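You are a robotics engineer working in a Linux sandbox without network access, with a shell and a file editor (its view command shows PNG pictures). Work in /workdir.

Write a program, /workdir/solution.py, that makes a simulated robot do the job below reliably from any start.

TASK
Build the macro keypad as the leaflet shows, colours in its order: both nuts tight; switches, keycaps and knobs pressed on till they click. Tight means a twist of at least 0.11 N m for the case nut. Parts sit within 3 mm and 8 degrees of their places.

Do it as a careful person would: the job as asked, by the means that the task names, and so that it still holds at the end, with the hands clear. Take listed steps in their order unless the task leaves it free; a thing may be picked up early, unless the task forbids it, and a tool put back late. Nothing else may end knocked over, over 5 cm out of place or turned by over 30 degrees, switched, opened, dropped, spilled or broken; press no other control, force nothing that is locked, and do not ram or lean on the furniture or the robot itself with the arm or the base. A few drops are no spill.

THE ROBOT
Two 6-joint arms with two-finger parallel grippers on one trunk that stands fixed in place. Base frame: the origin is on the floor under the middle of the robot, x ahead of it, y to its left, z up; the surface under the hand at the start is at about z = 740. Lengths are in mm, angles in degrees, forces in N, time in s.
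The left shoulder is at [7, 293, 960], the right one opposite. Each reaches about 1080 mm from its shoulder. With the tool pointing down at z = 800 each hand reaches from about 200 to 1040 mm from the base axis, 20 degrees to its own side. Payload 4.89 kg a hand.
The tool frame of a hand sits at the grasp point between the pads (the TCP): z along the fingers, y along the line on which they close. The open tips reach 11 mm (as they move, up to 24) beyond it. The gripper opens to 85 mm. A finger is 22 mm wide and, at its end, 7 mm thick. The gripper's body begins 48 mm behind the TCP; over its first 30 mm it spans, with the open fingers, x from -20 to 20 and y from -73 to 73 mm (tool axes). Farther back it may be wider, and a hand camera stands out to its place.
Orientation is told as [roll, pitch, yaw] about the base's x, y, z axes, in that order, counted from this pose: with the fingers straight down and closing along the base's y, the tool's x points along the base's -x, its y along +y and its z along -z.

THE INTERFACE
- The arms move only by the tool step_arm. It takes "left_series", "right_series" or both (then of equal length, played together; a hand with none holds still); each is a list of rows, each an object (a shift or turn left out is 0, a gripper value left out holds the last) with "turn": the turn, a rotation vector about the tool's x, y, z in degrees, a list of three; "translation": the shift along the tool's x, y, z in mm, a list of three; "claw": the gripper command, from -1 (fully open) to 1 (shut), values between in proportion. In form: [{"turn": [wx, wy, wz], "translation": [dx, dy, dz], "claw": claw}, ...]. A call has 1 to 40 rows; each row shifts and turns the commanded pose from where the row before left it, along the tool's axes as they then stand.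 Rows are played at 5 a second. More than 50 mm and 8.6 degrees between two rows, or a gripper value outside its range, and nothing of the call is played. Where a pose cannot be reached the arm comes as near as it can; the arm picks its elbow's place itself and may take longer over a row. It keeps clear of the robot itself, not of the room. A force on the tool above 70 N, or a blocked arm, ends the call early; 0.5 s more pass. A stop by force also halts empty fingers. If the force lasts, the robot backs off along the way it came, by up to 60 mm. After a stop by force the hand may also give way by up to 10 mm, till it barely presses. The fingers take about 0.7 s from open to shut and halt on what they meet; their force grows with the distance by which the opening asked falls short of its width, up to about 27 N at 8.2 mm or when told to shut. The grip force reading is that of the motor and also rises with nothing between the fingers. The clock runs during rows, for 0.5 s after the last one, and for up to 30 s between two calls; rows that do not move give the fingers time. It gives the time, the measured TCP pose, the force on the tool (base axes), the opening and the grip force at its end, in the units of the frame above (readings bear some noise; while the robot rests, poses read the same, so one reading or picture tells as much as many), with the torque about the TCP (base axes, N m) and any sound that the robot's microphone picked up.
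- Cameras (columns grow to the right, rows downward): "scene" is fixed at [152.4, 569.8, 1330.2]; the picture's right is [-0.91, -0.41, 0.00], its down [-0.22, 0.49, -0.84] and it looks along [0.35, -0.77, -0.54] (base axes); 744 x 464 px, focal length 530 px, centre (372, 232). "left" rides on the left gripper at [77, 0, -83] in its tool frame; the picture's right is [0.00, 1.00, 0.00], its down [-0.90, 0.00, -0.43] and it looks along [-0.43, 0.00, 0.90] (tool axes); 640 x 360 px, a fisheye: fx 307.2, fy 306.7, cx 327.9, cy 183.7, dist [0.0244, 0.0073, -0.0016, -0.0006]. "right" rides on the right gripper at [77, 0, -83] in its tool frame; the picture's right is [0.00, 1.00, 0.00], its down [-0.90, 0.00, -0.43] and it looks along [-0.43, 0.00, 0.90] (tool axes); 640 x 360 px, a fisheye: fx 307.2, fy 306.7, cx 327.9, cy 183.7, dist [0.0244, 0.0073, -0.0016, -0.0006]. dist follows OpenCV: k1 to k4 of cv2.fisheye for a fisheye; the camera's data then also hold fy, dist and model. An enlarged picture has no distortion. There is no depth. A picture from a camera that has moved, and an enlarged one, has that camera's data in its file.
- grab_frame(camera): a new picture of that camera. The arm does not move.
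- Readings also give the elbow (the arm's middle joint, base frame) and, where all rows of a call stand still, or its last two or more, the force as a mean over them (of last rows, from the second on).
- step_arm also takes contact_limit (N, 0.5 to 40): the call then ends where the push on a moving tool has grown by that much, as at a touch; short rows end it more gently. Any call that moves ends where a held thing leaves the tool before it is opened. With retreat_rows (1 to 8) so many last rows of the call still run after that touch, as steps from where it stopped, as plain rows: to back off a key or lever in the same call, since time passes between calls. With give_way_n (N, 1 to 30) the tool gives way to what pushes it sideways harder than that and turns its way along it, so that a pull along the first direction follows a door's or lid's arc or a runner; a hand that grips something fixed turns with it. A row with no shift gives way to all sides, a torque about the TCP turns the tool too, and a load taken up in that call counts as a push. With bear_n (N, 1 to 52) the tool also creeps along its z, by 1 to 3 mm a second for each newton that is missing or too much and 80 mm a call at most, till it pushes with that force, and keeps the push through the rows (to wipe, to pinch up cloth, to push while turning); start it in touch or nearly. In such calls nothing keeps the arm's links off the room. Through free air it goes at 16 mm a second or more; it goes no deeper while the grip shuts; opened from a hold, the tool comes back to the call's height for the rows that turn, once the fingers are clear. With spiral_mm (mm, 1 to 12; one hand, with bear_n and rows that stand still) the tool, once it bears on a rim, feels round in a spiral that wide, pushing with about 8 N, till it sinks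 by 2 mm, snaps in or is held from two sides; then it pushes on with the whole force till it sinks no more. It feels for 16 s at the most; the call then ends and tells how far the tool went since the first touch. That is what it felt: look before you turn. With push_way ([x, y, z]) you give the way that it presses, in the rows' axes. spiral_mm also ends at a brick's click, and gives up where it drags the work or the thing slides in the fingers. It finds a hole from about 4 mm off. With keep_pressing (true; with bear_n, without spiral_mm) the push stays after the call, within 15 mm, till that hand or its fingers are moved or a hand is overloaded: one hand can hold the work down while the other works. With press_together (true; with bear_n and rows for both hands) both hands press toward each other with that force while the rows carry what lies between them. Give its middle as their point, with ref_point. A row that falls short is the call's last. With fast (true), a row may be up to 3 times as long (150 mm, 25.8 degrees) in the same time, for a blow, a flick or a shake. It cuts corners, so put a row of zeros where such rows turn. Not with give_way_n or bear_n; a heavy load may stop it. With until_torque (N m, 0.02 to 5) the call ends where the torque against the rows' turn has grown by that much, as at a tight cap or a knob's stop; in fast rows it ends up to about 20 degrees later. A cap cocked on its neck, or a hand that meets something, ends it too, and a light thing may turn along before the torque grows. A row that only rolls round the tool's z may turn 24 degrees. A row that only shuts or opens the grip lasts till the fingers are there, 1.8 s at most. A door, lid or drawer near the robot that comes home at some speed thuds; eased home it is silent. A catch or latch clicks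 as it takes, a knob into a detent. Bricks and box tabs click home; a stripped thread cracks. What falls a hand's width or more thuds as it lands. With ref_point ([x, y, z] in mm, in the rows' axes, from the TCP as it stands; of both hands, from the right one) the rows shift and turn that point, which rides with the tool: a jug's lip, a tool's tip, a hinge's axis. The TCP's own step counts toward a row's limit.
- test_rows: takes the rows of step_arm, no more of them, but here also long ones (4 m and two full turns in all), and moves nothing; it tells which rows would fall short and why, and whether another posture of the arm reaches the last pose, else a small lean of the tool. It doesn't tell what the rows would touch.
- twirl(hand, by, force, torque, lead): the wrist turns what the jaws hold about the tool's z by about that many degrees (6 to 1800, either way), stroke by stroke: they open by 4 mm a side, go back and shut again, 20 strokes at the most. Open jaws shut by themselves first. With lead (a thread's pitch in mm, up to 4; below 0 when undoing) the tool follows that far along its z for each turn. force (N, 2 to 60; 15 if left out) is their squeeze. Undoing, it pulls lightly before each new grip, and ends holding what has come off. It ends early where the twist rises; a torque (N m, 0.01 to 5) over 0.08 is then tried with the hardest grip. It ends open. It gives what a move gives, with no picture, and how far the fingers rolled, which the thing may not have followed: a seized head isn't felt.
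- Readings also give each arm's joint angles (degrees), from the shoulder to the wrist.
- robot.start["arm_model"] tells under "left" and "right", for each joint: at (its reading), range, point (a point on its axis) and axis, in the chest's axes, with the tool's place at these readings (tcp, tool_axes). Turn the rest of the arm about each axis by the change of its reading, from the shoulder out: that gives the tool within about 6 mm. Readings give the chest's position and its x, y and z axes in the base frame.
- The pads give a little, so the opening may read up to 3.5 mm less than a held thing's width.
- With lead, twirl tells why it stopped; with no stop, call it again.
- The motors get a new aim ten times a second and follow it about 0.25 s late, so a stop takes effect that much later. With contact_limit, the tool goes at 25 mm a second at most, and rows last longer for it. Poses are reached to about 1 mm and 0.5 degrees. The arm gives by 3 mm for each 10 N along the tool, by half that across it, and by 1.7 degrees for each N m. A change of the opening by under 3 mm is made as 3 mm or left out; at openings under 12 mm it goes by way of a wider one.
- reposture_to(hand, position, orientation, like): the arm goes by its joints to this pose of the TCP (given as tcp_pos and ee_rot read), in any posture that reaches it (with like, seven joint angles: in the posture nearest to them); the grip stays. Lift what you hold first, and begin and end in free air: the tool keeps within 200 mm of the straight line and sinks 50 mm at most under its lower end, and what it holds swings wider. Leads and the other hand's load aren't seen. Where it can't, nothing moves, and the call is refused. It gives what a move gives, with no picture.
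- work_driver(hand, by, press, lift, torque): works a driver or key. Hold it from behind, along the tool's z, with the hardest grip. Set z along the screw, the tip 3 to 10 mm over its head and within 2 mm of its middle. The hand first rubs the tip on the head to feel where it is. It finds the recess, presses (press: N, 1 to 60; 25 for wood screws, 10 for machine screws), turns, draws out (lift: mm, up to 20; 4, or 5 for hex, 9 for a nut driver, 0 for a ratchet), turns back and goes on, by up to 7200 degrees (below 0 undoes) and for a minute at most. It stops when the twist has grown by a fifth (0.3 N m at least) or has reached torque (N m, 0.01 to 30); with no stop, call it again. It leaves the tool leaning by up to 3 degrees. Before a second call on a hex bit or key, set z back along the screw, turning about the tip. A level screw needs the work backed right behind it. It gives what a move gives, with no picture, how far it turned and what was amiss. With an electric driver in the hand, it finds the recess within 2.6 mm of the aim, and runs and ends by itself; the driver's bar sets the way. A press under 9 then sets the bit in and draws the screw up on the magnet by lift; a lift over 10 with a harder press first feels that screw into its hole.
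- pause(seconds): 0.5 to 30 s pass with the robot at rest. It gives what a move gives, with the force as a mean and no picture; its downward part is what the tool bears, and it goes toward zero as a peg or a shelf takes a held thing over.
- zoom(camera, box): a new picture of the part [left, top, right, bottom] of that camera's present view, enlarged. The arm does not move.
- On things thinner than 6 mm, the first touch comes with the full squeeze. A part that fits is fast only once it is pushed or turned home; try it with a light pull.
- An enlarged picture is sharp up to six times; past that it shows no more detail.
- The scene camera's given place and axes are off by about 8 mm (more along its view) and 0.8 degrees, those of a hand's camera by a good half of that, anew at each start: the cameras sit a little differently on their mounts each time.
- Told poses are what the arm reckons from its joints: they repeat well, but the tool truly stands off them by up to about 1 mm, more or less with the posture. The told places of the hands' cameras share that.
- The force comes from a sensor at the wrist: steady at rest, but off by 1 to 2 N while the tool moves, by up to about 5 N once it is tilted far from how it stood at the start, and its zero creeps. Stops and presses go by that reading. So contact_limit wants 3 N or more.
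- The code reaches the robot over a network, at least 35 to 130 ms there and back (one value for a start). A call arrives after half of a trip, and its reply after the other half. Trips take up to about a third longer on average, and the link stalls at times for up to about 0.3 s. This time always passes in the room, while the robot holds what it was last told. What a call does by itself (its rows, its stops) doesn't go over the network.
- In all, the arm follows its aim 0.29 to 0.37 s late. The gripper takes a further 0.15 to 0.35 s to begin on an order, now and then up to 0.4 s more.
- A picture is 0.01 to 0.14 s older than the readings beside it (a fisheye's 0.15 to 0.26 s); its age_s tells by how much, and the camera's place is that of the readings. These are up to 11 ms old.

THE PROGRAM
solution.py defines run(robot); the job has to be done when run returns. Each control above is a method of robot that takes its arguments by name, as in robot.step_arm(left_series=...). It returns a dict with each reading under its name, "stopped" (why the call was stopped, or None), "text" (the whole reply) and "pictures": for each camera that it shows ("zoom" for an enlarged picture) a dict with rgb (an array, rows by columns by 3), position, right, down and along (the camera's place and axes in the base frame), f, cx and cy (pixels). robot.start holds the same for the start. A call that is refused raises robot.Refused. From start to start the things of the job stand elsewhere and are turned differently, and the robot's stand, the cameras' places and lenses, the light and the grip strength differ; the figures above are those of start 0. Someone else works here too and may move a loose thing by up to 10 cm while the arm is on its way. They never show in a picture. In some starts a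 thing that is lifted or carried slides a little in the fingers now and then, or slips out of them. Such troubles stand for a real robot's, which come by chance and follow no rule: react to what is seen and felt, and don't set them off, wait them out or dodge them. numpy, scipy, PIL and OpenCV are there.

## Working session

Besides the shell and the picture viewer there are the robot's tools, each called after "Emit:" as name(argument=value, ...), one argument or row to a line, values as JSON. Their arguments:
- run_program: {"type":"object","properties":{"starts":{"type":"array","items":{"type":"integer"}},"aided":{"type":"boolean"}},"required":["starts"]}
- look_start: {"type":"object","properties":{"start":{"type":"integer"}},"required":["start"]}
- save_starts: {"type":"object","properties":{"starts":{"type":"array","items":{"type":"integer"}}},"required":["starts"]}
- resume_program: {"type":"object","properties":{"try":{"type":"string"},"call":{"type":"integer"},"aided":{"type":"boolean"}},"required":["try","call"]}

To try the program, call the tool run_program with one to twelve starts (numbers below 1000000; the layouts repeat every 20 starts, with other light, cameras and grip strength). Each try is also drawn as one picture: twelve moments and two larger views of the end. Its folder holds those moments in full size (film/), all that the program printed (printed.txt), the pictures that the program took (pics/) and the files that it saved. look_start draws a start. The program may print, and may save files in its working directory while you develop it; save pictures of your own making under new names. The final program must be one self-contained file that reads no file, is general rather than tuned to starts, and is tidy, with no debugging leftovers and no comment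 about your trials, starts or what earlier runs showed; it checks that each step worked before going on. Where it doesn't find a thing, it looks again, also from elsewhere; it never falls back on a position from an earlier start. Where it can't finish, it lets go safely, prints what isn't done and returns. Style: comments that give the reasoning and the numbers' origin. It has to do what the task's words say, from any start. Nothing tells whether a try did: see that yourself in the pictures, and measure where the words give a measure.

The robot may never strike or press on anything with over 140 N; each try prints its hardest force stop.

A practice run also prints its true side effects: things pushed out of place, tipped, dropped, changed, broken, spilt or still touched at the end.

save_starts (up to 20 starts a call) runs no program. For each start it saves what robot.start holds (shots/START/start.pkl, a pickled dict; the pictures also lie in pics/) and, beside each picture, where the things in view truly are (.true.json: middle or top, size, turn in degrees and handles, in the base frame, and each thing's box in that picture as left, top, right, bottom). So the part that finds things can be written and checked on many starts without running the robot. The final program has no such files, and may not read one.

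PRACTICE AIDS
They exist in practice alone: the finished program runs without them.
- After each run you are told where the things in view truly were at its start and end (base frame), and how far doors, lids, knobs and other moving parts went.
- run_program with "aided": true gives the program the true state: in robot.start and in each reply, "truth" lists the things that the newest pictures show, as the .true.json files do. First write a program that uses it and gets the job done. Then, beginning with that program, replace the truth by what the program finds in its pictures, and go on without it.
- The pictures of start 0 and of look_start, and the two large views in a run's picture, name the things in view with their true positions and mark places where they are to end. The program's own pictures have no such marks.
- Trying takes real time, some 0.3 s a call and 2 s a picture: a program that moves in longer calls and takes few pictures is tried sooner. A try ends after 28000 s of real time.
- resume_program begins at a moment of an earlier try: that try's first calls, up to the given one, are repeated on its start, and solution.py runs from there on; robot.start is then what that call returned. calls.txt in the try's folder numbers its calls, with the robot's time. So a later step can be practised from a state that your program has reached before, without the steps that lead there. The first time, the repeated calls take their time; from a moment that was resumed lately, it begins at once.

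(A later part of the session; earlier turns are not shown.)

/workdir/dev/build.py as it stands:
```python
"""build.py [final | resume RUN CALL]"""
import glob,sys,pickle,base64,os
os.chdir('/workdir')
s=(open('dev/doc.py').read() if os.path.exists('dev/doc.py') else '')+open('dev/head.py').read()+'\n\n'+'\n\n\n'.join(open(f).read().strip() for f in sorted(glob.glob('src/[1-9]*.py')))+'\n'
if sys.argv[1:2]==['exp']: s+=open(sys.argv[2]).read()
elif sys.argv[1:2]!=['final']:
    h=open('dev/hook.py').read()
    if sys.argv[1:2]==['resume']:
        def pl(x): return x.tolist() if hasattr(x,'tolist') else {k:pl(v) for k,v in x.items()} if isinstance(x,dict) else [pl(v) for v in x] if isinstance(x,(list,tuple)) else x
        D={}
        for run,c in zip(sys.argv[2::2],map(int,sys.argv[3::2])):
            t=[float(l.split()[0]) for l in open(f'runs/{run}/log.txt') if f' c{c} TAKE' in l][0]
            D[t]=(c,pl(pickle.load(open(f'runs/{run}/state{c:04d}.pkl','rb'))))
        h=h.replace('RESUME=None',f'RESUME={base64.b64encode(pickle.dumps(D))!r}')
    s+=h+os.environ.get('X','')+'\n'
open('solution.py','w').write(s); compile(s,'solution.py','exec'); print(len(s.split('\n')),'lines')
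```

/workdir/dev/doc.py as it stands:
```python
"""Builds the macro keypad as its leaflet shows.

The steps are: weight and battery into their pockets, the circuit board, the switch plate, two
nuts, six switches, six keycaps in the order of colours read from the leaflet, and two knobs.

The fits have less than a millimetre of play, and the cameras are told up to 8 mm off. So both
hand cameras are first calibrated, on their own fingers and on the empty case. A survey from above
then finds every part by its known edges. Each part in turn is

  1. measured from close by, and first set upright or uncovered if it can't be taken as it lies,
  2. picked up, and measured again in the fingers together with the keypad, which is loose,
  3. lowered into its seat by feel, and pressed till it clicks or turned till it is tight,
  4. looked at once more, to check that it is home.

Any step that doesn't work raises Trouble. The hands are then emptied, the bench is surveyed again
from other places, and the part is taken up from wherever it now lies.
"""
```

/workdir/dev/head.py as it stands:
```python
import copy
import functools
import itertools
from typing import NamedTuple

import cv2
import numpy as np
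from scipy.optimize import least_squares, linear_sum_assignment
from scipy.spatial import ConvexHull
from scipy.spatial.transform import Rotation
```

```bash
cd /workdir; cat src/70_job.py
```

```text
# ---------------------------------------------------------------------------------------------
# The job.
# ---------------------------------------------------------------------------------------------

ATTEMPTS = 10  # for each part
NUT_TORQUE = 0.16  # N m: half as much again as the 0.11 asked for, for the sensor's error
CLICK_FORCES = (22, 33, 40)  # N: push fits take 6 to 30
WAIT_Z = SHAFT_TOP + 24  # over the case: the least height of a held part at which the camera sees its seat under it
# A part that sticks on its rim is tried again at these shifts, about as large as its play.
NEAR, FAR = ([Pose(turn(Z * way) @ X * r) for way in range(0, 360, 60)] for r in (0.9, 1.8))
SKEWS = [Pose(R=turn(Z * yaw)) for yaw in (0.45, -0.45)]  # as much at the studs, for board and plate
SETBACKS = (Trouble, ValueError, IndexError, cv2.error)  # the others come of a picture that shows too little to fit


def steps(colours):
    """The leaflet's steps: each part's name, and its seat in the case's frame."""
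    return ([(name, (*at, POCKET_Z)) for name, at in POCKETS.items()]
            + [("board", (0, 0, BOARD_Z)), ("plate", (0, 0, PLATE_Z))]
            + [("nut", (*at, PLATE_TOP)) for at in STUDS]
            + [("switch", (*at, PLATE_Z)) for at in KEYS]
            + [(f"{colour} cap", (*at, PLATE_Z + 14.5)) for colour, at in zip(colours, KEYS)]
            + [("knob", (*at, PLATE_Z + 9.3)) for at in SHAFTS])


class Builder(Handler):
    def __init__(self, robot):
        super().__init__(robot)
        self.steps = steps(CAP_HUES)  # until the leaflet is read
        self.last_picture = None  # a hand, and its picture of the keypad as it stands

    @property
    def clicks(self):
        """How many have been heard so far."""
        return sum(hand.clicks for hand in self.hands)

    def build(self):
        self.get_ready()
        self.survey()
        self.steps = steps(self.read_leaflet())
        failures = 0
        while len(self.bench.built) < len(self.steps):
            name, place = self.steps[len(self.bench.built)]
            try:
                if failures:
                    self.empty_hands()
                    self.survey(failures)
                    self.look_for_stray(name)
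                self.build_in(name, Pose(place))
                failures = 0
            except SETBACKS as trouble:
                failures += 1
                print(f"{name}, attempt {failures}: {trouble}")
                if failures == ATTEMPTS:
                    raise

    def look_for_stray(self, name):
        """A small part that fell onto the keypad is hard to tell from those in it, but for the change."""
        missing = self.bench.missing
        if missing and self.last_picture:
            hand, before = self.last_picture
            self.bench.add_stray(name if name in missing else missing[0], before, self.picture_keypad(hand))

    def build_in(self, name, seat):
        """Brings a part to its seat; first uncovers it or sets it right if need be."""
        bench = self.bench
        for _ in range(7):
            thing, grasp = self.choose(name, seat)
            grasp = grasp or self.plan_relay(thing) or self.plan_look(thing)
            self.approach(thing, grasp)
            if str(thing) == name and self.has_gone_in(thing, seat):
                return self.finish_off(thing, grasp.hand, seat)
            grasp = self.plan_direct(thing, seat)[0] if str(thing) == name else None
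            if grasp:
                self.pick(thing, grasp)
                return self.put_in(grasp, seat)
            if not bench.lying_on(thing) and (self.misses_at(thing) % 4 == 3 or not self.relay(thing)):
                self.nudge(thing)
        raise Trouble(f"the {name} couldn't be brought into a good hold")

    def choose(self, name, seat):
        """The thing to take next, which may be one that is in the way, and a direct grasp if it has one."""
        bench = self.bench
        if bench.uncovered:
            self.survey()
        # A raised board may lie on the part, if that isn't seen or something else was taken for it.
        cover = [thing for thing in bench.things if thing.kind is BOARD and thing.pose.p[2] > MAT_Z + 4]
        mistaken = any(str(thing) == name for thing in bench.phantoms)
        found = ([thing for thing in bench.things if bench.over_keypad(thing.middle)] or cover * mistaken
                 or [thing for thing in bench.things if str(thing) == name] or cover)
        if not found:
            raise Trouble(f"no {name} is to be seen")
        plans = [(self.plan_direct(thing, seat) if str(thing) == name else (None, np.inf), thing) for thing in found]
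        (grasp, _), thing = min(plans, key=lambda plan: plan[0][1])
        return next(((other, None) for other in bench.lying_on(thing)), (thing, grasp))

    def has_gone_in(self, thing, seat):
        """Whether a part that was let go or lost already sits in its seat, if not yet home."""
        off = thing.middle - (self.bench.keypad.pose * seat)(thing.kind.middle)
        askew = abs(wrap(thing.pose.yaw - self.bench.keypad.pose.yaw, 90))
        if thing.kind is CAP and (askew > 7 or askew > 4 and self.plan_direct(thing, seat)[0]):
            return False  # it sits on its stem at any turn, so it is better taken off again
        if thing.kind in SMALL:
            return np.hypot(*off[:2]) < 3 and off[2] < FITTINGS[thing.kind].stop + 2.5 and thing.pose.tilt < 8
        return np.hypot(*off[:2]) < 3 and off[2] < 2.5 and abs(wrap(thing.pose.tilt, 180)) < 5

    def finish_off(self, thing, hand, seat):
        """Tightens or presses home a part that was found in its seat."""
        seat = min((seat * like for like in likenesses(thing.kind)),
                   key=lambda place: abs(wrap((self.bench.keypad.pose * place).yaw - thing.pose.yaw)))
        turned = np.linalg.norm(turn_vector((self.bench.keypad.pose * seat).R.T @ thing.pose.R))
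        if thing.kind not in SMALL and turned > 90:
            print(f"The {thing} fell into its pocket the wrong way round, and the fingers can't get at it.")
        if thing.kind is NUT:
            grasp = self.plan_direct(thing, seat)[0]
            if grasp is None:
                raise Trouble("there is no room to turn the nut")
            hand = grasp.hand
            self.reach_for(thing, grasp)
            self.tighten(hand)
            hand.move(hand.aim.back(HOVER), step=20)
        self.bench.things.remove(thing)
        self.make_fast(hand, thing, seat, self.clicks)

    def find_keypad(self, views, seat):
        """Case and mat are loose, so the keypad is measured anew around each seat."""
        keypad = self.bench.keypad
        pose, quality = fit_keypad(self.bench.face, keypad.pose, views, keypad.pose(seat.p))
        if quality < 0.4:
            raise Trouble("the keypad isn't where it was")
        keypad.pose = pose

    def check_hold(self, hand):
        """Measures how the part sits in the fingers now."""
        kind, expected = hand.thing.kind, hand.pose * hand.hold
        views = self.views_of(hand, kind, expected)
        for view in views:
            view.blockers.pop()  # the part itself
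        # The fingers fix the part along y, and square up one with wide flat sides better than a
        # picture could. A small part's tilt is only good to 2 degrees in one view.
        small = kind in SMALL
        turns = (1, 3, 1) if small else (3, 5, 3) if kind is BOARD else (0, 5, 0)
        firm, slid = (refine(kind, expected, views, (3, 0.5 if small else 1, z, *turns), (4, 3, 2, 1.2, 0.7, 0.5),
                             hand.pose.R) for z in (0, 3))
        pose, quality = slid if slid[1] > firm[1] + 0.04 else firm  # one view tells little of depth
        shift = pose(kind.middle) - expected(kind.middle)
        tilt = angle(pose.R[:, 2], expected.R[:, 2])
        hand.hold = hand.pose.inverse() * (expected.shifted(shift) if small and tilt < 4 else pose)
        if quality < 0.4 or np.linalg.norm(shift) > (4.5 if small else 8) or tilt > (5 if small else 8):
            raise Trouble(f"the {hand.thing} has slid in the fingers")

    def find_shaft(self, views, seat):
        """A knob's seat: the board has play, so a shaft stands up to 0.8 mm off its hole in the plate."""
        keypad = self.bench.keypad.pose
        starts = [keypad * Pose(seat.p * [1, 1, 0]) * shift for shift in [Pose()] + NEAR]
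        pose, quality = max((refine(SHAFT, start, views, (1, 1, 0, 0, 0, 0), (1, 0.7, 0.5)) for start in starts),
                            key=lambda fit: fit[1])
        return Pose([*keypad.inverse()(pose.p)[:2], seat.p[2]], seat.R) if quality > 0.5 else seat

    def lower_into(self, hand, seat):
        """Lowers what is held onto a seat, and feels around it till the part goes in."""
        kind, fitting = hand.thing.kind, FITTINGS[hand.thing.kind]

        def tool(height, shift):
            return self.bench.keypad.pose * seat.shifted(Z * height) * shift * hand.hold.inverse()

        long = kind.radius > 100
        lowest = fitting.stop - 1.5 * (kind in SMALL)
        inside = fitting.stop + min(2.4, (fitting.rim - fitting.stop) / 2)
        for count, shift in enumerate([Pose()] + NEAR + (SKEWS if long else []) + FAR, 1):
            hand.feel_to(tool(fitting.rim + 4, shift), 5)
            goal = tool(lowest, shift)
            if lowest + hand.feel_to(goal, 2) > fitting.rim + 4:
                raise Trouble(f"something lies on the seat of the {hand.thing}")
            if kind in SMALL and lowest + hand.way_to(goal) > inside:
                hand.press(9)  # enough for a chamfer to draw the arm aside; at 12 N a knob slides in the fingers
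            height = lowest + hand.way_to(goal)
            if height < inside:
                return
            # A long part tips in the fingers when it catches on one stud only, and many touches swing it.
            if long and (height < fitting.rim - 3 or count % 7 == 0):
                hand.move(hand.aim.back(fitting.rim + 25 - height), step=10)
                self.check_hold(hand)
            else:
                hand.move(hand.aim.back(fitting.rim + 7 - height))  # the arm has given by up to 3 mm
        raise Trouble(f"the {hand.thing} doesn't go in")

    def put_in(self, grasp, seat):
        bench, hand, thing = self.bench, grasp.hand, grasp.hand.thing
        kind, fitting = thing.kind, FITTINGS[thing.kind]
        seat = self.plan_seat(thing, grasp, seat)[0]
        if seat is None:
            raise Trouble(f"there is no room to bring the {thing} to its seat")

        def tool(aside, height):
            return bench.keypad.pose * seat.shifted([aside, 0, height]) * hand.hold.inverse()

        # A large part would hide the case, so it waits on the side away from the camera.
        aside = 0 if kind in SMALL else 60 if tool(0, 0).R[0, 0] < 0.5 else -60
        self.carry(hand, tool(aside, WAIT_Z - seat.p[2]))
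        views = self.views_of(hand, kind, bench.keypad.pose * seat, 150)
        self.find_keypad(views, seat)
        self.check_hold(hand)
        if kind in SMALL and bench.room(self.skin(hand, tool(0, 0), hand.width), 0) < -1:
            raise Trouble(f"the {thing} has slid so far that the fingers would meet the keypad")
        if aside:  # it crosses the rim just above the pins, so that it would not fall far
            low = SHAFT_TOP + 7 - seat.p[2]
            hand.follow(hand.way(hand.aim, tool(aside, low)) + hand.way(tool(aside, low), tool(0, low), 30))
        clicks = self.clicks
        self.lower_into(hand, self.find_shaft(views, seat) if kind is KNOB else seat)
        if kind is NUT:
            self.tighten(hand)
        else:
            if kind in (SWITCH, CAP) and self.clicks == clicks:  # a knob would slide in the fingers first
                hand.press(CLICK_FORCES[0])
            hand.let_go(3.5)
        hand.move(hand.aim.back(HOVER), step=20)
        self.make_fast(hand, thing, seat, clicks)

    def make_fast(self, hand, thing, seat, clicks):
        """Presses on a part that was let go unless it has clicked, and checks that it is home."""
        if thing.kind in (SWITCH, CAP, KNOB) and self.clicks == clicks:
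            self.check_seated(hand, thing, seat, FITTINGS[thing.kind].stop + 2)
            hand = self.press_on(hand, seat.p + Z * thing.kind.points[:, 2].max(), CLICK_FORCES)
            if self.clicks == clicks:
                print(f"No click was heard from the {thing}.")
        self.check_seated(hand, thing, seat, 2.2)
        if thing.kind is PLATE:  # one end can hang on the case's rim, which hardly shows
            for y in (96, -96):  # clear of the studs and shafts
                hand = self.press_on(hand, np.array([-6, y, PLATE_TOP]), CLICK_FORCES[:1])
        self.bench.add_built(thing, seat)
        self.last_picture = None
        if seat.p[2] >= PLATE_Z:
            self.last_picture = hand, self.picture_keypad(hand)

    def press_on(self, near, point, forces):
        """Presses on a point of the keypad with shut fingers, with each force in turn till it clicks.

        Gives the hand that did it: the near one if that reaches.
        """
        # Closed along the row of keys, the fingertips are narrower than the key pitch.
        tools = [self.bench.keypad.pose * Pose(point + Z * tip_depth(0), turn(Z * yaw) @ DOWN) for yaw in (0, 180)]
        options = [(20 * (hand is not near), (hand, tool)) for hand in self.hands for tool in tools]
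        choice = cheapest(options, lambda option: self.risk(*option, 0))[0]
        if choice is None:
            raise Trouble("there is no room to press it home")
        hand, tool = choice
        clicks = self.clicks
        self.travel(hand, tool.back(HOVER), 0)
        hand.move(tool.back(10), step=20)
        hand.feel_to(tool.back(-1), 2)
        for force in forces:
            if self.clicks == clicks:
                hand.press(force)
        hand.move(tool.back(HOVER - 15), step=20)
        hand.set_width(40)
        return hand

    def tighten(self, hand):
        """Screws the nut down its stud, 6 turns of 1 mm, till the twist has risen as asked."""
        hand.thing = None
        for _ in range(5):  # a call lasts a minute at most, which is about two and a half turns
            hand.read(hand.call("twirl", hand=hand.side, by=1800, force=15, torque=NUT_TORQUE, lead=1))
            hand.aim = hand.pose
            if "rose" in hand.stopped:
                return
            if "nothing" in hand.stopped:
                raise Trouble("the fingers have lost the nut")
        raise Trouble("the nut doesn't get tight")

    def seat_error(self, hand, kind, seat):
        """Looks at a seat: how far from it the part lies (infinite if it isn't seen there)."""
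        keypad = self.bench.keypad
        views = self.views_of(hand, kind, keypad.pose * seat, 110 if kind.radius < 100 else None)
        if kind.radius < 100:
            self.find_keypad([view.behind(kind, keypad.pose * seat) for view in views], seat)
        expected = keypad.pose * seat
        pose, quality = refine(kind, expected, [view.behind(keypad.kind, keypad.pose) for view in views],
                               (0.5, 0.5, 3, 2, 2, 2), (3, 2, 1.2, 0.7, 0.5))
        # An empty pocket has the part's outline, but nothing of its colour, which the hand's shadow dulls.
        there = quality > 0.35 and (kind in SMALL or looks_right(kind, pose, views, least=0.25))
        return np.linalg.norm(pose(kind.middle) - expected(kind.middle)) if there else np.inf

    def check_seated(self, hand, thing, seat, tolerance):
        """Looks at the part that was let go, in doubt also from straight above."""
        if self.seat_error(hand, thing.kind, seat) > tolerance:
            self.travel(hand, self.raised(hand, hand.aim * Pose((-55, 0, -15)), TRAVEL_Z))
            if self.seat_error(hand, thing.kind, seat) > tolerance + 0.8:
                raise Trouble(f"the {thing} isn't home")

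    def empty_hands(self):
        """Backs out of any touch, and sets down what is held."""
        for hand in self.hands:
            if hand.aim.p[2] < TRAVEL_Z - 20:
                hand.move(hand.aim.back(25), step=15)
            if hand.thing:
                grasp = Grasp(hand, hand.hold.inverse(), hand.width)
                self.set_down(hand, self.plan_setting_down(hand.thing, grasp, hand.pose.p))

    def abandon(self, hand):
        """Lowers what couldn't be brought to a free place onto whatever is under it, and parks."""
        if hand.thing:
            height = (hand.pose * hand.hold)(hand.thing.kind.points)[:, 2].min() - TABLE_Z
            hand.feel_to(hand.aim.shifted(-Z * height), 10)
            hand.let_go(6)
        self.park(hand)

    def withdraw(self):
        """Ends with the hands empty and clear, as far as they can be moved."""
        for step in [self.empty_hands] + [functools.partial(self.abandon, hand) for hand in self.hands]:
            try:
                step()
            except SETBACKS as trouble:
                print(trouble)


def run(robot):
    builder = Builder(robot)
    try:
        builder.build()
    except SETBACKS as trouble:
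        left = [name for name, _ in builder.steps[len(builder.bench.built):]]
        print(f"Stopped because {trouble}. Not built in: {', '.join(left)}.")
    builder.withdraw()
```

```bash
cd /workdir; python dev/build.py final; cp solution.py /tmp/final_051.py; md5sum solution.py; grep -nE "open\(|pickle|import os|truth|imwrite|start [0-9]" solution.py; python -m pyflakes solution.py 2>/dev/null
```

```text
2201 lines
c1294949c1f0f9680800a6fa7d08dde0  solution.py
```

Emit:
run_program(
  starts=[123,124,125,126,127,129,130],
)

```text
start 123: the program ran to its end; ended at 1431 s after 627 calls; force stops 0; side effects: none; picture: runs/051_start123/film.png
truly, at the start (base frame, mm): brass weight middle [785.0, -10.0, 753.0], turned 176.0 degrees; battery pack middle [870.0, 227.0, 753.0], turned -111.0 degrees; circuit board middle [801.0, -47.0, 769.0], turned -90.0 degrees; switch plate middle [879.0, -47.0, 752.0], turned -90.0 degrees; case nut middle [874.0, -201.0, 756.0], turned -33.0 degrees; case nut middle [880.0, -363.0, 756.0], turned -99.0 degrees; keypad switch middle [711.0, 267.0, 757.0], turned 130.0 degrees; keypad switch middle [681.0, 117.0, 757.0], turned -10.0 degrees; keypad switch middle [715.0, 117.0, 757.0], turned 141.0 degrees; keypad switch middle [625.0, 244.0, 757.0], turned -26.0 degrees; keypad switch middle [585.0, 123.0, 749.0], turned 51.0 degrees; keypad switch middle [625.0, 175.0, 757.0], turned 151.0 degrees; red blank keycap middle [619.0, -109.0, 754.0], turned -23.0 degrees; orange blank keycap middle [466.0, -267.0, 746.0], turned -131.0 degrees; yellow blank keycap middle [651.0, -175.0, 754.0], turned 130.0 degrees; green blank keycap middle [625.0, -343.0, 754.0], turned -127.0 degrees
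truly, at the end (base frame, mm): brass weight middle [707.0, -1.0, 758.0], turned -90.0 degrees; battery pack middle [708.0, -91.0, 758.0], turned -90.0 degrees; circuit board middle [707.0, -46.0, 774.0], turned -90.0 degrees; switch plate middle [708.0, -46.0, 769.0], turned -90.0 degrees; case nut middle [715.0, 62.0, 781.0], turned -94.0 degrees; case nut middle [716.0, -154.0, 781.0], turned -101.0 degrees; keypad switch middle [708.0, -61.0, 774.0], turned 0.0 degrees; keypad switch middle [708.0, 15.0, 774.0], turned -90.0 degrees; keypad switch middle [708.0, 34.0, 774.0], turned 180.0 degrees; keypad switch middle [708.0, -23.0, 774.0], turned -91.0 degrees; keypad switch middle [708.0, -4.0, 774.0], turned -90.0 degrees; keypad switch middle [708.0, -42.0, 774.0], turned 89.0 degrees; red blank keycap middle [708.0, 34.0, 786.0], turned -90.0 degrees; orange blank keycap middle [708.0, 15.0, 786.0], turned 90.0 degrees; yellow blank keycap middle [708.0, -4.0, 786.0], turned 0.0 degrees; green blank keycap middle [708.0, -23.0, 786.0], turned 180.0 degrees
weight, attempt 1: the board left the fingers
board, attempt 1: the fingers closed to 0 mm at the board

start 124: the program ran to its end; ended at 1390 s after 614 calls; force stops 0; side effects: none; picture: runs/051_start124/film.png
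truly, at the start (base frame, mm): brass weight middle [655.0, 229.0, 753.0], turned 68.0 degrees; battery pack middle [782.0, 349.0, 753.0], turned 61.0 degrees; circuit board middle [753.0, 71.0, 766.0], turned -82.0 degrees; switch plate middle [779.0, 53.0, 752.0], turned -90.0 degrees; case nut middle [691.0, -8.0, 756.0], turned 24.0 degrees; case nut middle [770.0, -303.0, 749.0], turned -4.0 degrees; keypad switch middle [616.0, 285.0, 757.0], turned -122.0 degrees; keypad switch middle [496.0, 199.0, 748.0], turned -4.0 degrees; keypad switch middle [384.0, 154.0, 749.0], turned -134.0 degrees; keypad switch middle [470.0, 217.0, 749.0], turned -142.0 degrees; keypad switch middle [524.0, 221.0, 757.0], turned 18.0 degrees; keypad switch middle [581.0, 331.0, 757.0], turned 165.0 degrees; red blank keycap middle [441.0, -221.0, 746.0], turned -23.0 degrees; orange blank keycap middle [614.0, -101.0, 754.0], turned 176.0 degrees; yellow blank keycap middle [602.0, -203.0, 754.0], turned 148.0 degrees; green blank keycap middle [510.0, -148.0, 750.0], turned 11.0 degrees
truly, at the end (base frame, mm): brass weight middle [608.0, 99.0, 758.0], turned 90.0 degrees; battery pack middle [607.0, 9.0, 758.0], turned -90.0 degrees; circuit board middle [608.0, 54.0, 774.0], turned -91.0 degrees; switch plate middle [608.0, 53.0, 769.0], turned -90.0 degrees; case nut middle [617.0, 161.0, 781.0], turned 34.0 degrees; case nut middle [615.0, -55.0, 781.0], turned -143.0 degrees; keypad switch middle [608.0, 76.0, 774.0], turned 180.0 degrees; keypad switch middle [608.0, 38.0, 774.0], turned 179.0 degrees; keypad switch middle [609.0, 133.0, 774.0], turned -91.0 degrees; keypad switch middle [608.0, 57.0, 774.0], turned 180.0 degrees; keypad switch middle [608.0,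 95.0, 774.0], turned -90.0 degrees; keypad switch middle [609.0, 114.0, 774.0], turned 90.0 degrees; red blank keycap middle [609.0, 133.0, 786.0], turned -1.0 degrees; orange blank keycap middle [609.0, 114.0, 786.0], turned 0.0 degrees; yellow blank keycap middle [608.0, 95.0, 786.0], turned 90.0 degrees; green blank keycap middle [608.0, 76.0, 786.0], turned -90.0 degrees
battery, attempt 1: the battery left the fingers

start 125: the program ran to its end; ended at 1299 s after 562 calls; force stops 0; side effects: none; picture: runs/051_start125/film.png
truly, at the start (base frame, mm): brass weight middle [764.0, 277.0, 753.0], turned -154.0 degrees; battery pack middle [760.0, 393.0, 750.0], turned 91.0 degrees; circuit board middle [735.0, 164.0, 768.0], turned -83.0 degrees; switch plate middle [780.0, 81.0, 752.0], turned -86.0 degrees; case nut middle [675.0, -131.0, 756.0], turned 152.0 degrees; case nut middle [724.0, -256.0, 756.0], turned 85.0 degrees; keypad switch middle [536.0, 379.0, 757.0], turned -7.0 degrees; keypad switch middle [621.0, 231.0, 757.0], turned 174.0 degrees; keypad switch middle [611.0, 332.0, 757.0], turned -120.0 degrees; keypad switch middle [491.0, 325.0, 749.0], turned 50.0 degrees; keypad switch middle [425.0, 171.0, 749.0], turned 29.0 degrees; keypad switch middle [499.0, 148.0, 748.0], turned -152.0 degrees; red blank keycap middle [596.0, -229.0, 754.0], turned 169.0 degrees; orange blank keycap middle [536.0, -211.0, 754.0], turned 4.0 degrees; yellow blank keycap middle [626.0, -147.0, 754.0], turned -103.0 degrees; green blank keycap middle [507.0, -261.0, 746.0], turned -85.0 degrees
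truly, at the end (base frame, mm): brass weight middle [609.0, 99.0, 758.0], turned -90.0 degrees; battery pack middle [609.0, 10.0, 758.0], turned -90.0 degrees; circuit board middle [608.0, 55.0, 774.0], turned -90.0 degrees; switch plate middle [609.0, 55.0, 769.0], turned -90.0 degrees; case nut middle [617.0, 162.0, 781.0], turned 128.0 degrees; case nut middle [616.0, -54.0, 781.0], turned 62.0 degrees; keypad switch middle [609.0, 135.0, 774.0], turned -90.0 degrees; keypad switch middle [609.0, 116.0, 774.0], turned 90.0 degrees; keypad switch middle [609.0, 78.0, 774.0], turned 180.0 degrees; keypad switch middle [609.0, 59.0, 774.0], turned -90.0 degrees; keypad switch middle [609.0, 97.0, 774.0], turned -89.0 degrees; keypad switch middle [609.0, 40.0, 774.0], turned 90.0 degrees; red blank keycap middle [609.0, 135.0, 786.0], turned -90.0 degrees; orange blank keycap middle [609.0, 116.0, 786.0], turned -90.0 degrees; yellow blank keycap middle [609.0, 97.0, 786.0], turned -180.0 degrees; green blank keycap middle [609.0, 78.0, 786.0], turned 0.0 degrees

start 126: the program ran to its end; ended at 1618 s after 679 calls; force stops 0; side effects: none; picture: runs/051_start126/film.png
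truly, at the start (base frame, mm): brass weight middle [648.0, -28.0, 753.0], turned 155.0 degrees; battery pack middle [678.0, 187.0, 753.0], turned -175.0 degrees; circuit board middle [666.0, 114.0, 769.0], turned -107.0 degrees; switch plate middle [729.0, -47.0, 752.0], turned -90.0 degrees; case nut middle [715.0, -269.0, 756.0], turned 116.0 degrees; case nut middle [769.0, -302.0, 748.0], turned -18.0 degrees; keypad switch middle [557.0, 110.0, 757.0], turned -149.0 degrees; keypad switch middle [448.0, 255.0, 749.0], turned 154.0 degrees; keypad switch middle [547.0, 262.0, 757.0], turned 128.0 degrees; keypad switch middle [386.0, 36.0, 749.0], turned -68.0 degrees; keypad switch middle [490.0, 205.0, 757.0], turned -93.0 degrees; keypad switch middle [578.0, 243.0, 757.0], turned -92.0 degrees; red blank keycap middle [334.0, -170.0, 746.0], turned -5.0 degrees; orange blank keycap middle [397.0, -296.0, 746.0], turned 79.0 degrees; yellow blank keycap middle [570.0, -297.0, 754.0], turned -105.0 degrees; green blank keycap middle [457.0, -242.0, 750.0], turned -50.0 degrees
truly, at the end (base frame, mm): brass weight middle [558.0, -1.0, 758.0], turned 90.0 degrees; battery pack middle [558.0, -90.0, 758.0], turned -90.0 degrees; circuit board middle [558.0, -45.0, 774.0], turned -90.0 degrees; switch plate middle [558.0, -45.0, 769.0], turned -90.0 degrees; case nut middle [566.0, 62.0, 781.0], turned 129.0 degrees; case nut middle [566.0, -154.0, 781.0], turned -24.0 degrees; keypad switch middle [558.0, 16.0, 774.0], turned 90.0 degrees; keypad switch middle [558.0, -3.0, 774.0], turned 90.0 degrees; keypad switch middle [558.0, -41.0, 774.0], turned 90.0 degrees; keypad switch middle [558.0, 35.0, 774.0], turned -1.0 degrees; keypad switch middle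 [558.0, -22.0, 774.0], turned 180.0 degrees; keypad switch middle [558.0, -60.0, 774.0], turned -90.0 degrees; red blank keycap middle [558.0, 35.0, 786.0], turned -90.0 degrees; orange blank keycap middle [558.0, 16.0, 786.0], turned 0.0 degrees; yellow blank keycap middle [558.0, -3.0, 786.0], turned 180.0 degrees; green blank keycap middle [558.0, -22.0, 786.0], turned -90.0 degrees
board, attempt 1: the board left the fingers
plate, attempt 1: the fingers touched something on their way to the plate
switch, attempt 1: the switch left the fingers

start 127: the program ran to its end; ended at 1296 s after 551 calls; force stops 0; side effects: none; picture: runs/051_start127/film.png
truly, at the start (base frame, mm): brass weight middle [769.0, 61.0, 753.0], turned 109.0 degrees; battery pack middle [692.0, 350.0, 753.0], turned -25.0 degrees; circuit board middle [798.0, 85.0, 768.0], turned -92.0 degrees; switch plate middle [829.0, 53.0, 752.0], turned -90.0 degrees; case nut middle [723.0, -170.0, 756.0], turned 178.0 degrees; case nut middle [926.0, -207.0, 748.0], turned 152.0 degrees; keypad switch middle [529.0, 178.0, 749.0], turned 143.0 degrees; keypad switch middle [604.0, 373.0, 757.0], turned 106.0 degrees; keypad switch middle [666.0, 207.0, 757.0], turned -48.0 degrees; keypad switch middle [551.0, 219.0, 748.0], turned -92.0 degrees; keypad switch middle [578.0, 175.0, 757.0], turned -46.0 degrees; keypad switch middle [446.0, 278.0, 749.0], turned -32.0 degrees; red blank keycap middle [663.0, -221.0, 754.0], turned 20.0 degrees; orange blank keycap middle [578.0, -36.0, 754.0], turned -112.0 degrees; yellow blank keycap middle [671.0, -257.0, 754.0], turned -17.0 degrees; green blank keycap middle [592.0, -132.0, 754.0], turned -40.0 degrees
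truly, at the end (base frame, mm): brass weight middle [658.0, 99.0, 758.0], turned 90.0 degrees; battery pack middle [659.0, 9.0, 758.0], turned -90.0 degrees; circuit board middle [659.0, 54.0, 774.0], turned -90.0 degrees; switch plate middle [659.0, 54.0, 769.0], turned -90.0 degrees; case nut middle [667.0, 162.0, 781.0], turned 140.0 degrees; case nut middle [667.0, -54.0, 781.0], turned 109.0 degrees; keypad switch middle [659.0, 77.0, 774.0], turned 90.0 degrees; keypad switch middle [659.0, 58.0, 774.0], turned 179.0 degrees; keypad switch middle [659.0, 96.0, 774.0], turned 180.0 degrees; keypad switch middle [659.0, 39.0, 774.0], turned 180.0 degrees; keypad switch middle [659.0, 115.0, 774.0], turned -90.0 degrees; keypad switch middle [659.0, 134.0, 774.0], turned -90.0 degrees; red blank keycap middle [659.0, 134.0, 786.0], turned 0.0 degrees; orange blank keycap middle [659.0, 115.0, 786.0], turned 180.0 degrees; yellow blank keycap middle [659.0, 96.0, 786.0], turned -90.0 degrees; green blank keycap middle [659.0, 77.0, 786.0], turned -90.0 degrees

start 129: the program ran to its end; ended at 1445 s after 624 calls; force stops 0; side effects: none; picture: runs/051_start129/film.png
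truly, at the start (base frame, mm): brass weight middle [735.0, -119.0, 753.0], turned 113.0 degrees; battery pack middle [846.0, 101.0, 753.0], turned 71.0 degrees; circuit board middle [793.0, 15.0, 769.0], turned 77.0 degrees; switch plate middle [829.0, -147.0, 752.0], turned -90.0 degrees; case nut middle [753.0, -318.0, 756.0], turned 4.0 degrees; case nut middle [821.0, -447.0, 756.0], turned -46.0 degrees; keypad switch middle [480.0, -33.0, 749.0], turned -9.0 degrees; keypad switch middle [615.0, 180.0, 757.0], turned 2.0 degrees; keypad switch middle [576.0, 174.0, 757.0], turned -128.0 degrees; keypad switch middle [554.0, 62.0, 749.0], turned 175.0 degrees; keypad switch middle [685.0, 176.0, 757.0], turned -41.0 degrees; keypad switch middle [577.0, -58.0, 757.0], turned -73.0 degrees; red blank keycap middle [648.0, -392.0, 754.0], turned -22.0 degrees; orange blank keycap middle [559.0, -206.0, 750.0], turned 92.0 degrees; yellow blank keycap middle [572.0, -445.0, 754.0], turned 143.0 degrees; green blank keycap middle [540.0, -357.0, 746.0], turned 176.0 degrees
truly, at the end (base frame, mm): brass weight middle [657.0, -101.0, 758.0], turned 91.0 degrees; battery pack middle [658.0, -191.0, 758.0], turned -90.0 degrees; circuit board middle [657.0, -145.0, 774.0], turned -90.0 degrees; switch plate middle [657.0, -145.0, 769.0], turned -90.0 degrees; case nut middle [666.0, -38.0, 781.0], turned -8.0 degrees; case nut middle [666.0, -254.0, 781.0], turned -47.0 degrees; keypad switch middle [657.0, -84.0, 774.0], turned -90.0 degrees; keypad switch middle [658.0, -161.0, 774.0], turned -90.0 degrees; keypad switch middle [657.0, -122.0, 774.0], turned -180.0 degrees; keypad switch middle [657.0, -103.0, 774.0], turned 90.0 degrees; keypad switch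 middle [657.0, -141.0, 774.0], turned 180.0 degrees; keypad switch middle [657.0, -65.0, 774.0], turned 1.0 degrees; red blank keycap middle [657.0, -65.0, 786.0], turned 90.0 degrees; orange blank keycap middle [657.0, -84.0, 786.0], turned 0.0 degrees; yellow blank keycap middle [657.0, -103.0, 786.0], turned 90.0 degrees; green blank keycap middle [657.0, -122.0, 786.0], turned -90.0 degrees
weight, attempt 1: the fingers touched something on their way to the weight

start 130: the program ran to its end; ended at 3142 s after 905 calls; force stops 2, the hardest at 70 N; side effects: none; picture: runs/051_start130/film.png
truly, at the start (base frame, mm): brass weight middle [748.0, 228.0, 753.0], turned -85.0 degrees; battery pack middle [834.0, 327.0, 753.0], turned -31.0 degrees; circuit board middle [793.0, 54.0, 768.0], turned -72.0 degrees; switch plate middle [836.0, 86.0, 752.0], turned 97.0 degrees; case nut middle [781.0, -138.0, 756.0], turned 87.0 degrees; case nut middle [765.0, -235.0, 756.0], turned 143.0 degrees; keypad switch middle [599.0, 91.0, 757.0], turned -41.0 degrees; keypad switch middle [495.0, 324.0, 749.0], turned -51.0 degrees; keypad switch middle [599.0, 205.0, 757.0], turned 53.0 degrees; keypad switch middle [540.0, 185.0, 749.0], turned 125.0 degrees; keypad switch middle [646.0, 206.0, 757.0], turned -81.0 degrees; keypad switch middle [667.0, 169.0, 757.0], turned 89.0 degrees; red blank keycap middle [553.0, -178.0, 746.0], turned 78.0 degrees; orange blank keycap middle [668.0, -266.0, 754.0], turned 164.0 degrees; yellow blank keycap middle [555.0, -218.0, 746.0], turned 44.0 degrees; green blank keycap middle [477.0, -197.0, 746.0], turned 114.0 degrees
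truly, at the end (base frame, mm): brass weight middle [659.0, 47.0, 758.0], turned -90.0 degrees; battery pack middle [659.0, -42.0, 758.0], turned -90.0 degrees; circuit board middle [658.0, 3.0, 774.0], turned -90.0 degrees; switch plate middle [659.0, 3.0, 769.0], turned -90.0 degrees; case nut middle [667.0, -105.0, 781.0], turned 73.0 degrees; case nut middle [666.0, 111.0, 781.0], turned 141.0 degrees; keypad switch middle [658.0, 83.0, 774.0], turned 0.0 degrees; keypad switch middle [487.0, 317.0, 749.0], turned -48.0 degrees; keypad switch middle [600.0, 204.0, 757.0], turned 53.0 degrees; keypad switch middle [540.0, 185.0, 749.0], turned 125.0 degrees; keypad switch middle [647.0, 205.0, 757.0], turned -81.0 degrees; keypad switch middle [656.0, 64.0, 778.0], turned 0.0 degrees; red blank keycap middle [553.0, -178.0, 746.0], turned 78.0 degrees; orange blank keycap middle [669.0, -267.0, 754.0], turned 164.0 degrees; yellow blank keycap middle [555.0, -218.0, 746.0], turned 44.0 degrees; green blank keycap middle [477.0, -197.0, 746.0], turned 114.0 degrees
plate, attempt 1: the plate isn't where it was
plate, attempt 2: the plate isn't home
switch, attempt 1: the fingers closed to 0 mm at the switch
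switch, attempt 2: the fingers closed to 3 mm at the switch
switch, attempt 3: the switch left the fingers
switch, attempt 4: the switch couldn't be brought into a good hold
switch, attempt 5: the switch isn't where it was
switch, attempt 6: the switch couldn't be brought into a good hold
switch, attempt 7: the switch couldn't be brought into a good hold
switch, attempt 8: the switch couldn't be brought into a good hold
switch, attempt 9: the switch isn't where it was
switch, attempt 10: the switch isn't where it was
Stopped because the switch isn't where it was. Not built in: switch, switch, switch, switch, switch, red cap, orange cap, yellow cap, green cap, blue cap, white cap, knob, knob.
```

```bash
cd /workdir; ls runs/051_start130 | head; ls runs/051_start130/pics | wc -l; sed -n 1,3p runs/051_start130/calls.txt | cut -c1-250; grep -n -i -E "force|stopp" runs/051_start130/calls.txt | cut -c1-250 | head -20
```

```text
calls.txt
film
film.png
pics
printed.txt
solution.py
732
1 1.9 s step_arm
2 2.0 s zoom
3 3.7 s step_arm
```

View /workdir/runs/051_start130/film.png

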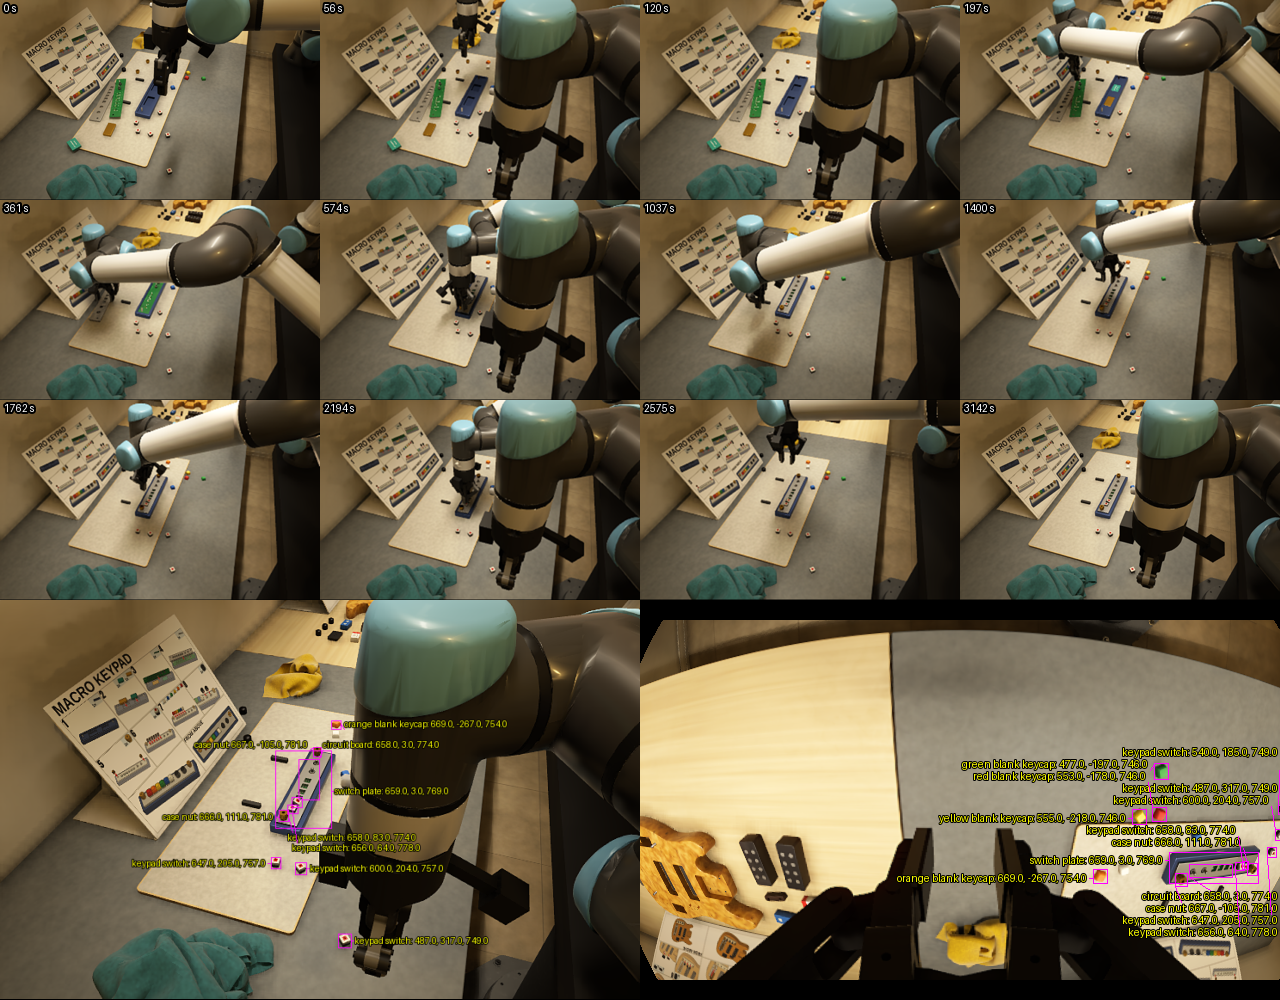

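```bash
cd /workdir/runs/051_start130; ls pics | grep png | awk 'NR%1==0' | tr '\n' ' ' | cut -c1-200; echo; awk '{printf "%s:%s:%s ", $1, int($2), substr($4,1,1)}' calls.txt | tr ' ' '\n' | sed -n '270,520p' | tr '\n' ' '; cat pics/$(ls pics | grep json | tail -1)
```

```text
000_left.png 000_right.png 000_scene.png 002_zoom.png 004_zoom.png 008_zoom.png 010_zoom.png 014_zoom.png 016_zoom.png 020_zoom.png 021_zoom.png 024_zoom.png 025_zoom.png 027_zoom.png 028_zoom.png 031

270:668:t 271:670:s 272:670:z 273:673:s 274:673:z 275:676:s 276:676:z 277:678:s 278:678:z 279:681:s 280:684:s 281:685:s 282:686:s 283:689:s 284:689:z 285:689:z 286:691:s 287:693:s 288:756:t 289:816:t 290:849:t 291:851:s 292:851:z 293:853:s 294:853:z 295:857:s 296:857:z 297:858:s 298:859:z 299:863:s 300:866:s 301:867:s 302:869:s 303:871:s 304:872:z 305:872:z 306:874:s 307:876:s 308:878:s 309:880:s 310:882:s 311:882:z 312:886:s 313:886:z 314:891:s 315:894:s 316:894:z 317:895:s 318:895:z 319:900:s 320:903:s 321:905:s 322:905:s 323:907:s 324:908:s 325:910:s 326:913:s 327:913:z 328:913:z 329:917:s 330:917:z 331:917:z 332:919:s 333:919:z 334:919:z 335:921:s 336:921:z 337:922:z 338:924:s 339:924:z 340:924:z 341:926:s 342:926:z 343:926:z 344:929:s 345:931:s 346:931:z 347:931:z 348:965:s 349:968:s 350:968:z 351:969:s 352:969:z 353:974:s 354:976:s 355:978:s 356:979:s 357:980:s 358:982:s 359:984:s 360:987:s 361:987:z 362:987:z 363:990:s 364:990:z 365:991:z 366:992:s 367:992:z 368:993:z 369:994:s 370:995:z 371:995:z 372:997:s 373:997:z 374:997:z 375:999:s 376:999:z 377:999:z 378:1002:s 379:1004:s 380:1004:z 381:1004:z 382:1036:s 383:1037:z 384:1038:s 385:1038:z 386:1042:s 387:1045:s 388:1047:s 389:1048:s 390:1052:s 391:1052:z 392:1052:z 393:1054:s 394:1055:s 395:1057:s 396:1059:s 397:1062:s 398:1062:z 399:1062:z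 400:1065:s 401:1066:z 402:1066:z 403:1068:s 404:1068:z 405:1068:z 406:1070:s 407:1070:z 408:1070:z 409:1072:s 410:1072:z 411:1072:z 412:1075:s 413:1075:z 414:1075:z 415:1078:s 416:1080:s 417:1080:z 418:1081:z 419:1112:s 420:1112:z 421:1116:s 422:1116:z 423:1118:s 424:1118:z 425:1138:s 426:1143:s 427:1147:s 428:1149:s 429:1151:s 430:1153:s 431:1165:s 432:1165:z 433:1166:s 434:1166:z 435:1190:s 436:1193:s 437:1195:s 438:1197:s 439:1203:s 440:1203:z 441:1205:s 442:1205:z 443:1231:s 444:1234:s 445:1235:s 446:1238:s 447:1252:s 448:1252:z 449:1253:s 450:1253:z 451:1268:s 452:1271:s 453:1272:s 454:1274:s 455:1289:s 456:1289:z 457:1291:s 458:1291:z 459:1316:s 460:1320:s 461:1324:s 462:1327:s 463:1328:s 464:1330:s 465:1345:s 466:1345:z 467:1347:s 468:1347:z 469:1372:s 470:1376:s 471:1379:s 472:1382:s 473:1384:s 474:1386:s 475:1399:s 476:1400:z 477:1401:s 478:1401:z 479:1426:s 480:1429:s 481:1431:s 482:1433:s 483:1435:s 484:1437:s 485:1437:z 486:1437:z 487:1441:s 488:1441:z 489:1441:z 490:1443:s 491:1443:z 492:1444:z 493:1446:s 494:1446:z 495:1446:z 496:1448:s 497:1448:z 498:1448:z 499:1450:s 500:1450:z 501:1451:z 502:1453:s 503:1456:s 504:1456:z 505:1456:z 506:1489:s 507:1493:s 508:1493:z 509:1501:s 510:1501:z 511:1502:s 512:1503:z 513:1515:s 514:1518:s 515:1520:s 516:1522:s 517:1536:s 518:1536:z 519:1537:s 520:1537:z {"position": [506.2, 69.5, 875.2], "right": [-0.0071, 0.9999, -0.008], "down": [0.5717, 0.0106, 0.8205], "along": [0.8205, 0.0013, -0.5717], "f": 1538.7, "cx": 350.8, "cy": 279.6, "age_s": 0.159}
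```

```bash
cd /workdir/runs/051_start130; cat > /tmp/m.py <<'E'
import sys,cv2,numpy as np
run=sys.argv[1]; size=int(sys.argv[2]); cols=int(sys.argv[3]); ims=[]
for n in sys.argv[4:]:
    im=cv2.imread(f'/workdir/runs/{run}/pics/{int(n):03d}_zoom.png'); im=cv2.resize(im,(size,size),interpolation=cv2.INTER_AREA)
    im=(255*(im/255.)**.7).astype(np.uint8); cv2.putText(im,n,(4,18),0,.6,(0,255,255),2); ims.append(im)
while len(ims)%cols: ims.append(ims[0]*0)
cv2.imwrite('/tmp/m.png',np.vstack([np.hstack(ims[i:i+cols]) for i in range(0,len(ims),cols)]))
E
python /tmp/m.py 051_start130 320 5 316 318 350 352 383 385 391 392 420 422 424 432 434 440 442 448 450 458 468 478
```

```text
[ WARN:0@0.030] global loadsave.cpp:275 findDecoder imread_('/workdir/runs/051_start130/pics/318_zoom.png'): can't open/read file: check file path/integrity
Traceback (most recent call last):
  File "/tmp/m.py", line 4, in <module>
    im=cv2.imread(f'/workdir/runs/{run}/pics/{int(n):03d}_zoom.png'); im=cv2.resize(im,(size,size),interpolation=cv2.INTER_AREA)
                                                                         ~~~~~~~~~~^^^^^^^^^^^^^^^^^^^^^^^^^^^^^^^^^^^^^^^^^^^^^
cv2.error: OpenCV(4.12.0) /io/opencv/modules/imgproc/src/resize.cpp:4208: error: (-215:Assertion failed) !ssize.empty() in function 'resize'
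```

View /tmp/m.png

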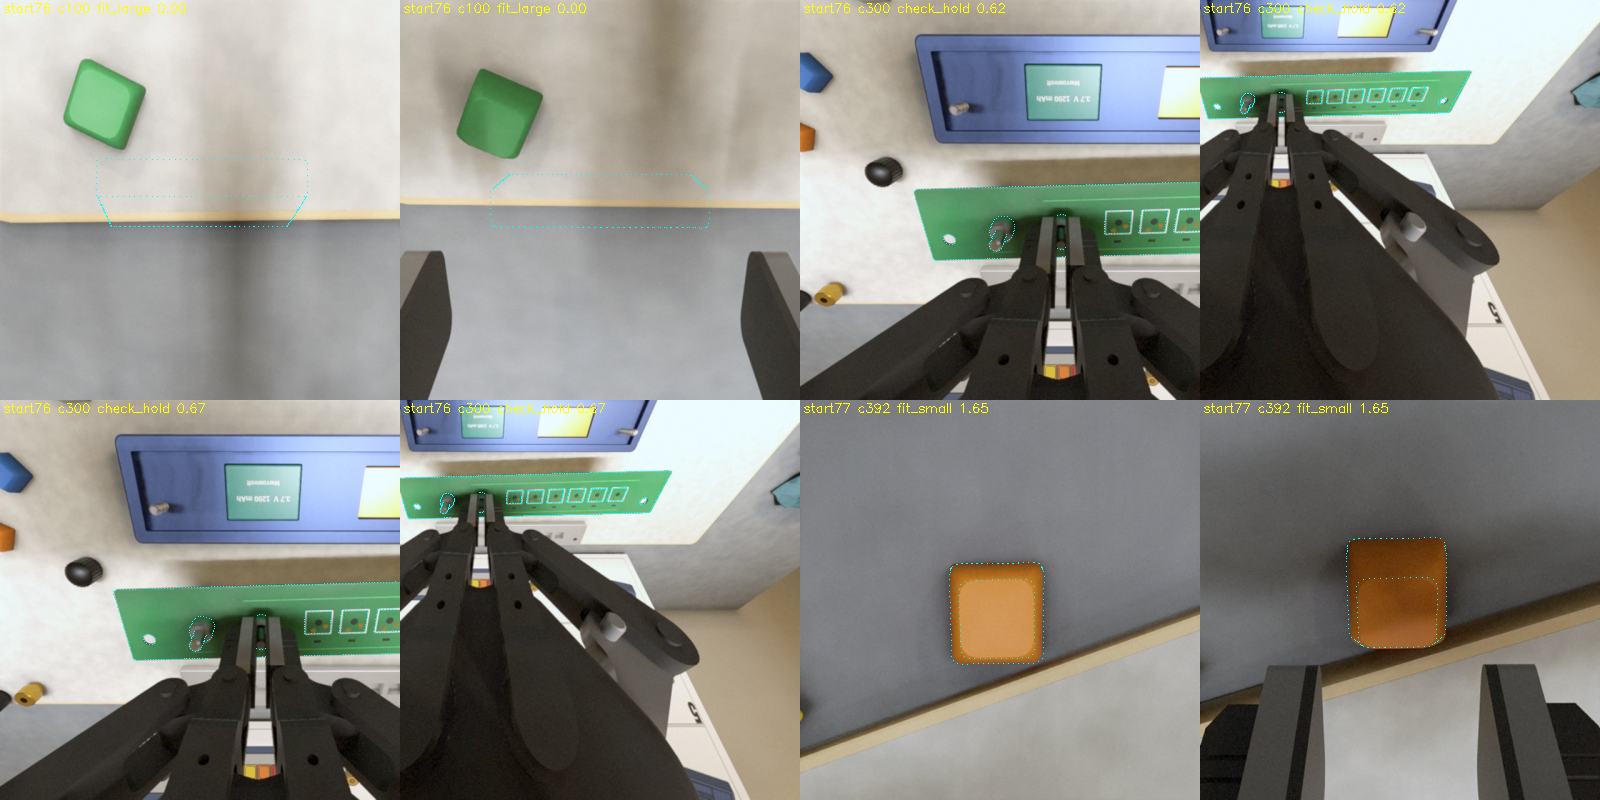

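```bash
cd /workdir/runs/051_start130; rm /tmp/m.png; ls pics | grep png | sed 's/_zoom.png//' | awk '$1>300 && $1<500' | tr '\n' ' '; echo; grep -c zoom calls.txt; ls pics | grep -c zoom.png; ls pics | grep png | tail -3; tail -8 calls.txt
```

```text
310 312 314 316 322 323 332 334 336 338 345 346 352 354 357 359 369 370 372 373 375 376 378 379 381 382 384 385 388 389 393 395 404 405 407 408 410 411 413 414 416 417 419 420 423 424 427 429 435 436 442 443 445 446 448 449 451 452 454 455 457 458 461 462 465 467 469 477 479 486 488 494 497 
363
363
956_zoom.png
964_zoom.png
966_zoom.png
898 3118.1 s step_arm
899 3120.2 s step_arm
900 3125.7 s step_arm
901 3125.8 s zoom
902 3127.7 s step_arm
903 3127.8 s zoom
904 3138.9 s step_arm
905 3142.2 s step_arm
```

```bash
cd /workdir/runs/051_start130; cat > /tmp/m.py <<'E'
import sys,cv2,numpy as np,glob
run=sys.argv[1]; size=int(sys.argv[2]); cols=int(sys.argv[3]); ims=[]
calls=[l.split()[0] for l in open(f'/workdir/runs/{run}/calls.txt') if 'zoom' in l]
files=dict(zip(calls,sorted(glob.glob(f'/workdir/runs/{run}/pics/*_zoom.png'),key=lambda f:int(f.split('/')[-1].split('_')[0]))))
for n in sys.argv[4:]:
    im=cv2.imread(files[n]); im=cv2.resize(im,(size,size),interpolation=cv2.INTER_AREA)
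    im=(255*(im/255.)**.7).astype(np.uint8); cv2.putText(im,n,(4,18),0,.6,(0,255,255),2); ims.append(im)
while len(ims)%cols: ims.append(ims[0]*0)
cv2.imwrite('/tmp/m130.png',np.vstack([np.hstack(ims[i:i+cols]) for i in range(0,len(ims),cols)]))
E
python /tmp/m.py 051_start130 320 5 316 318 350 352 383 385 391 392 420 422 424 432 434 440 442 448 450 458 468 478
```

```text
(no output)
```

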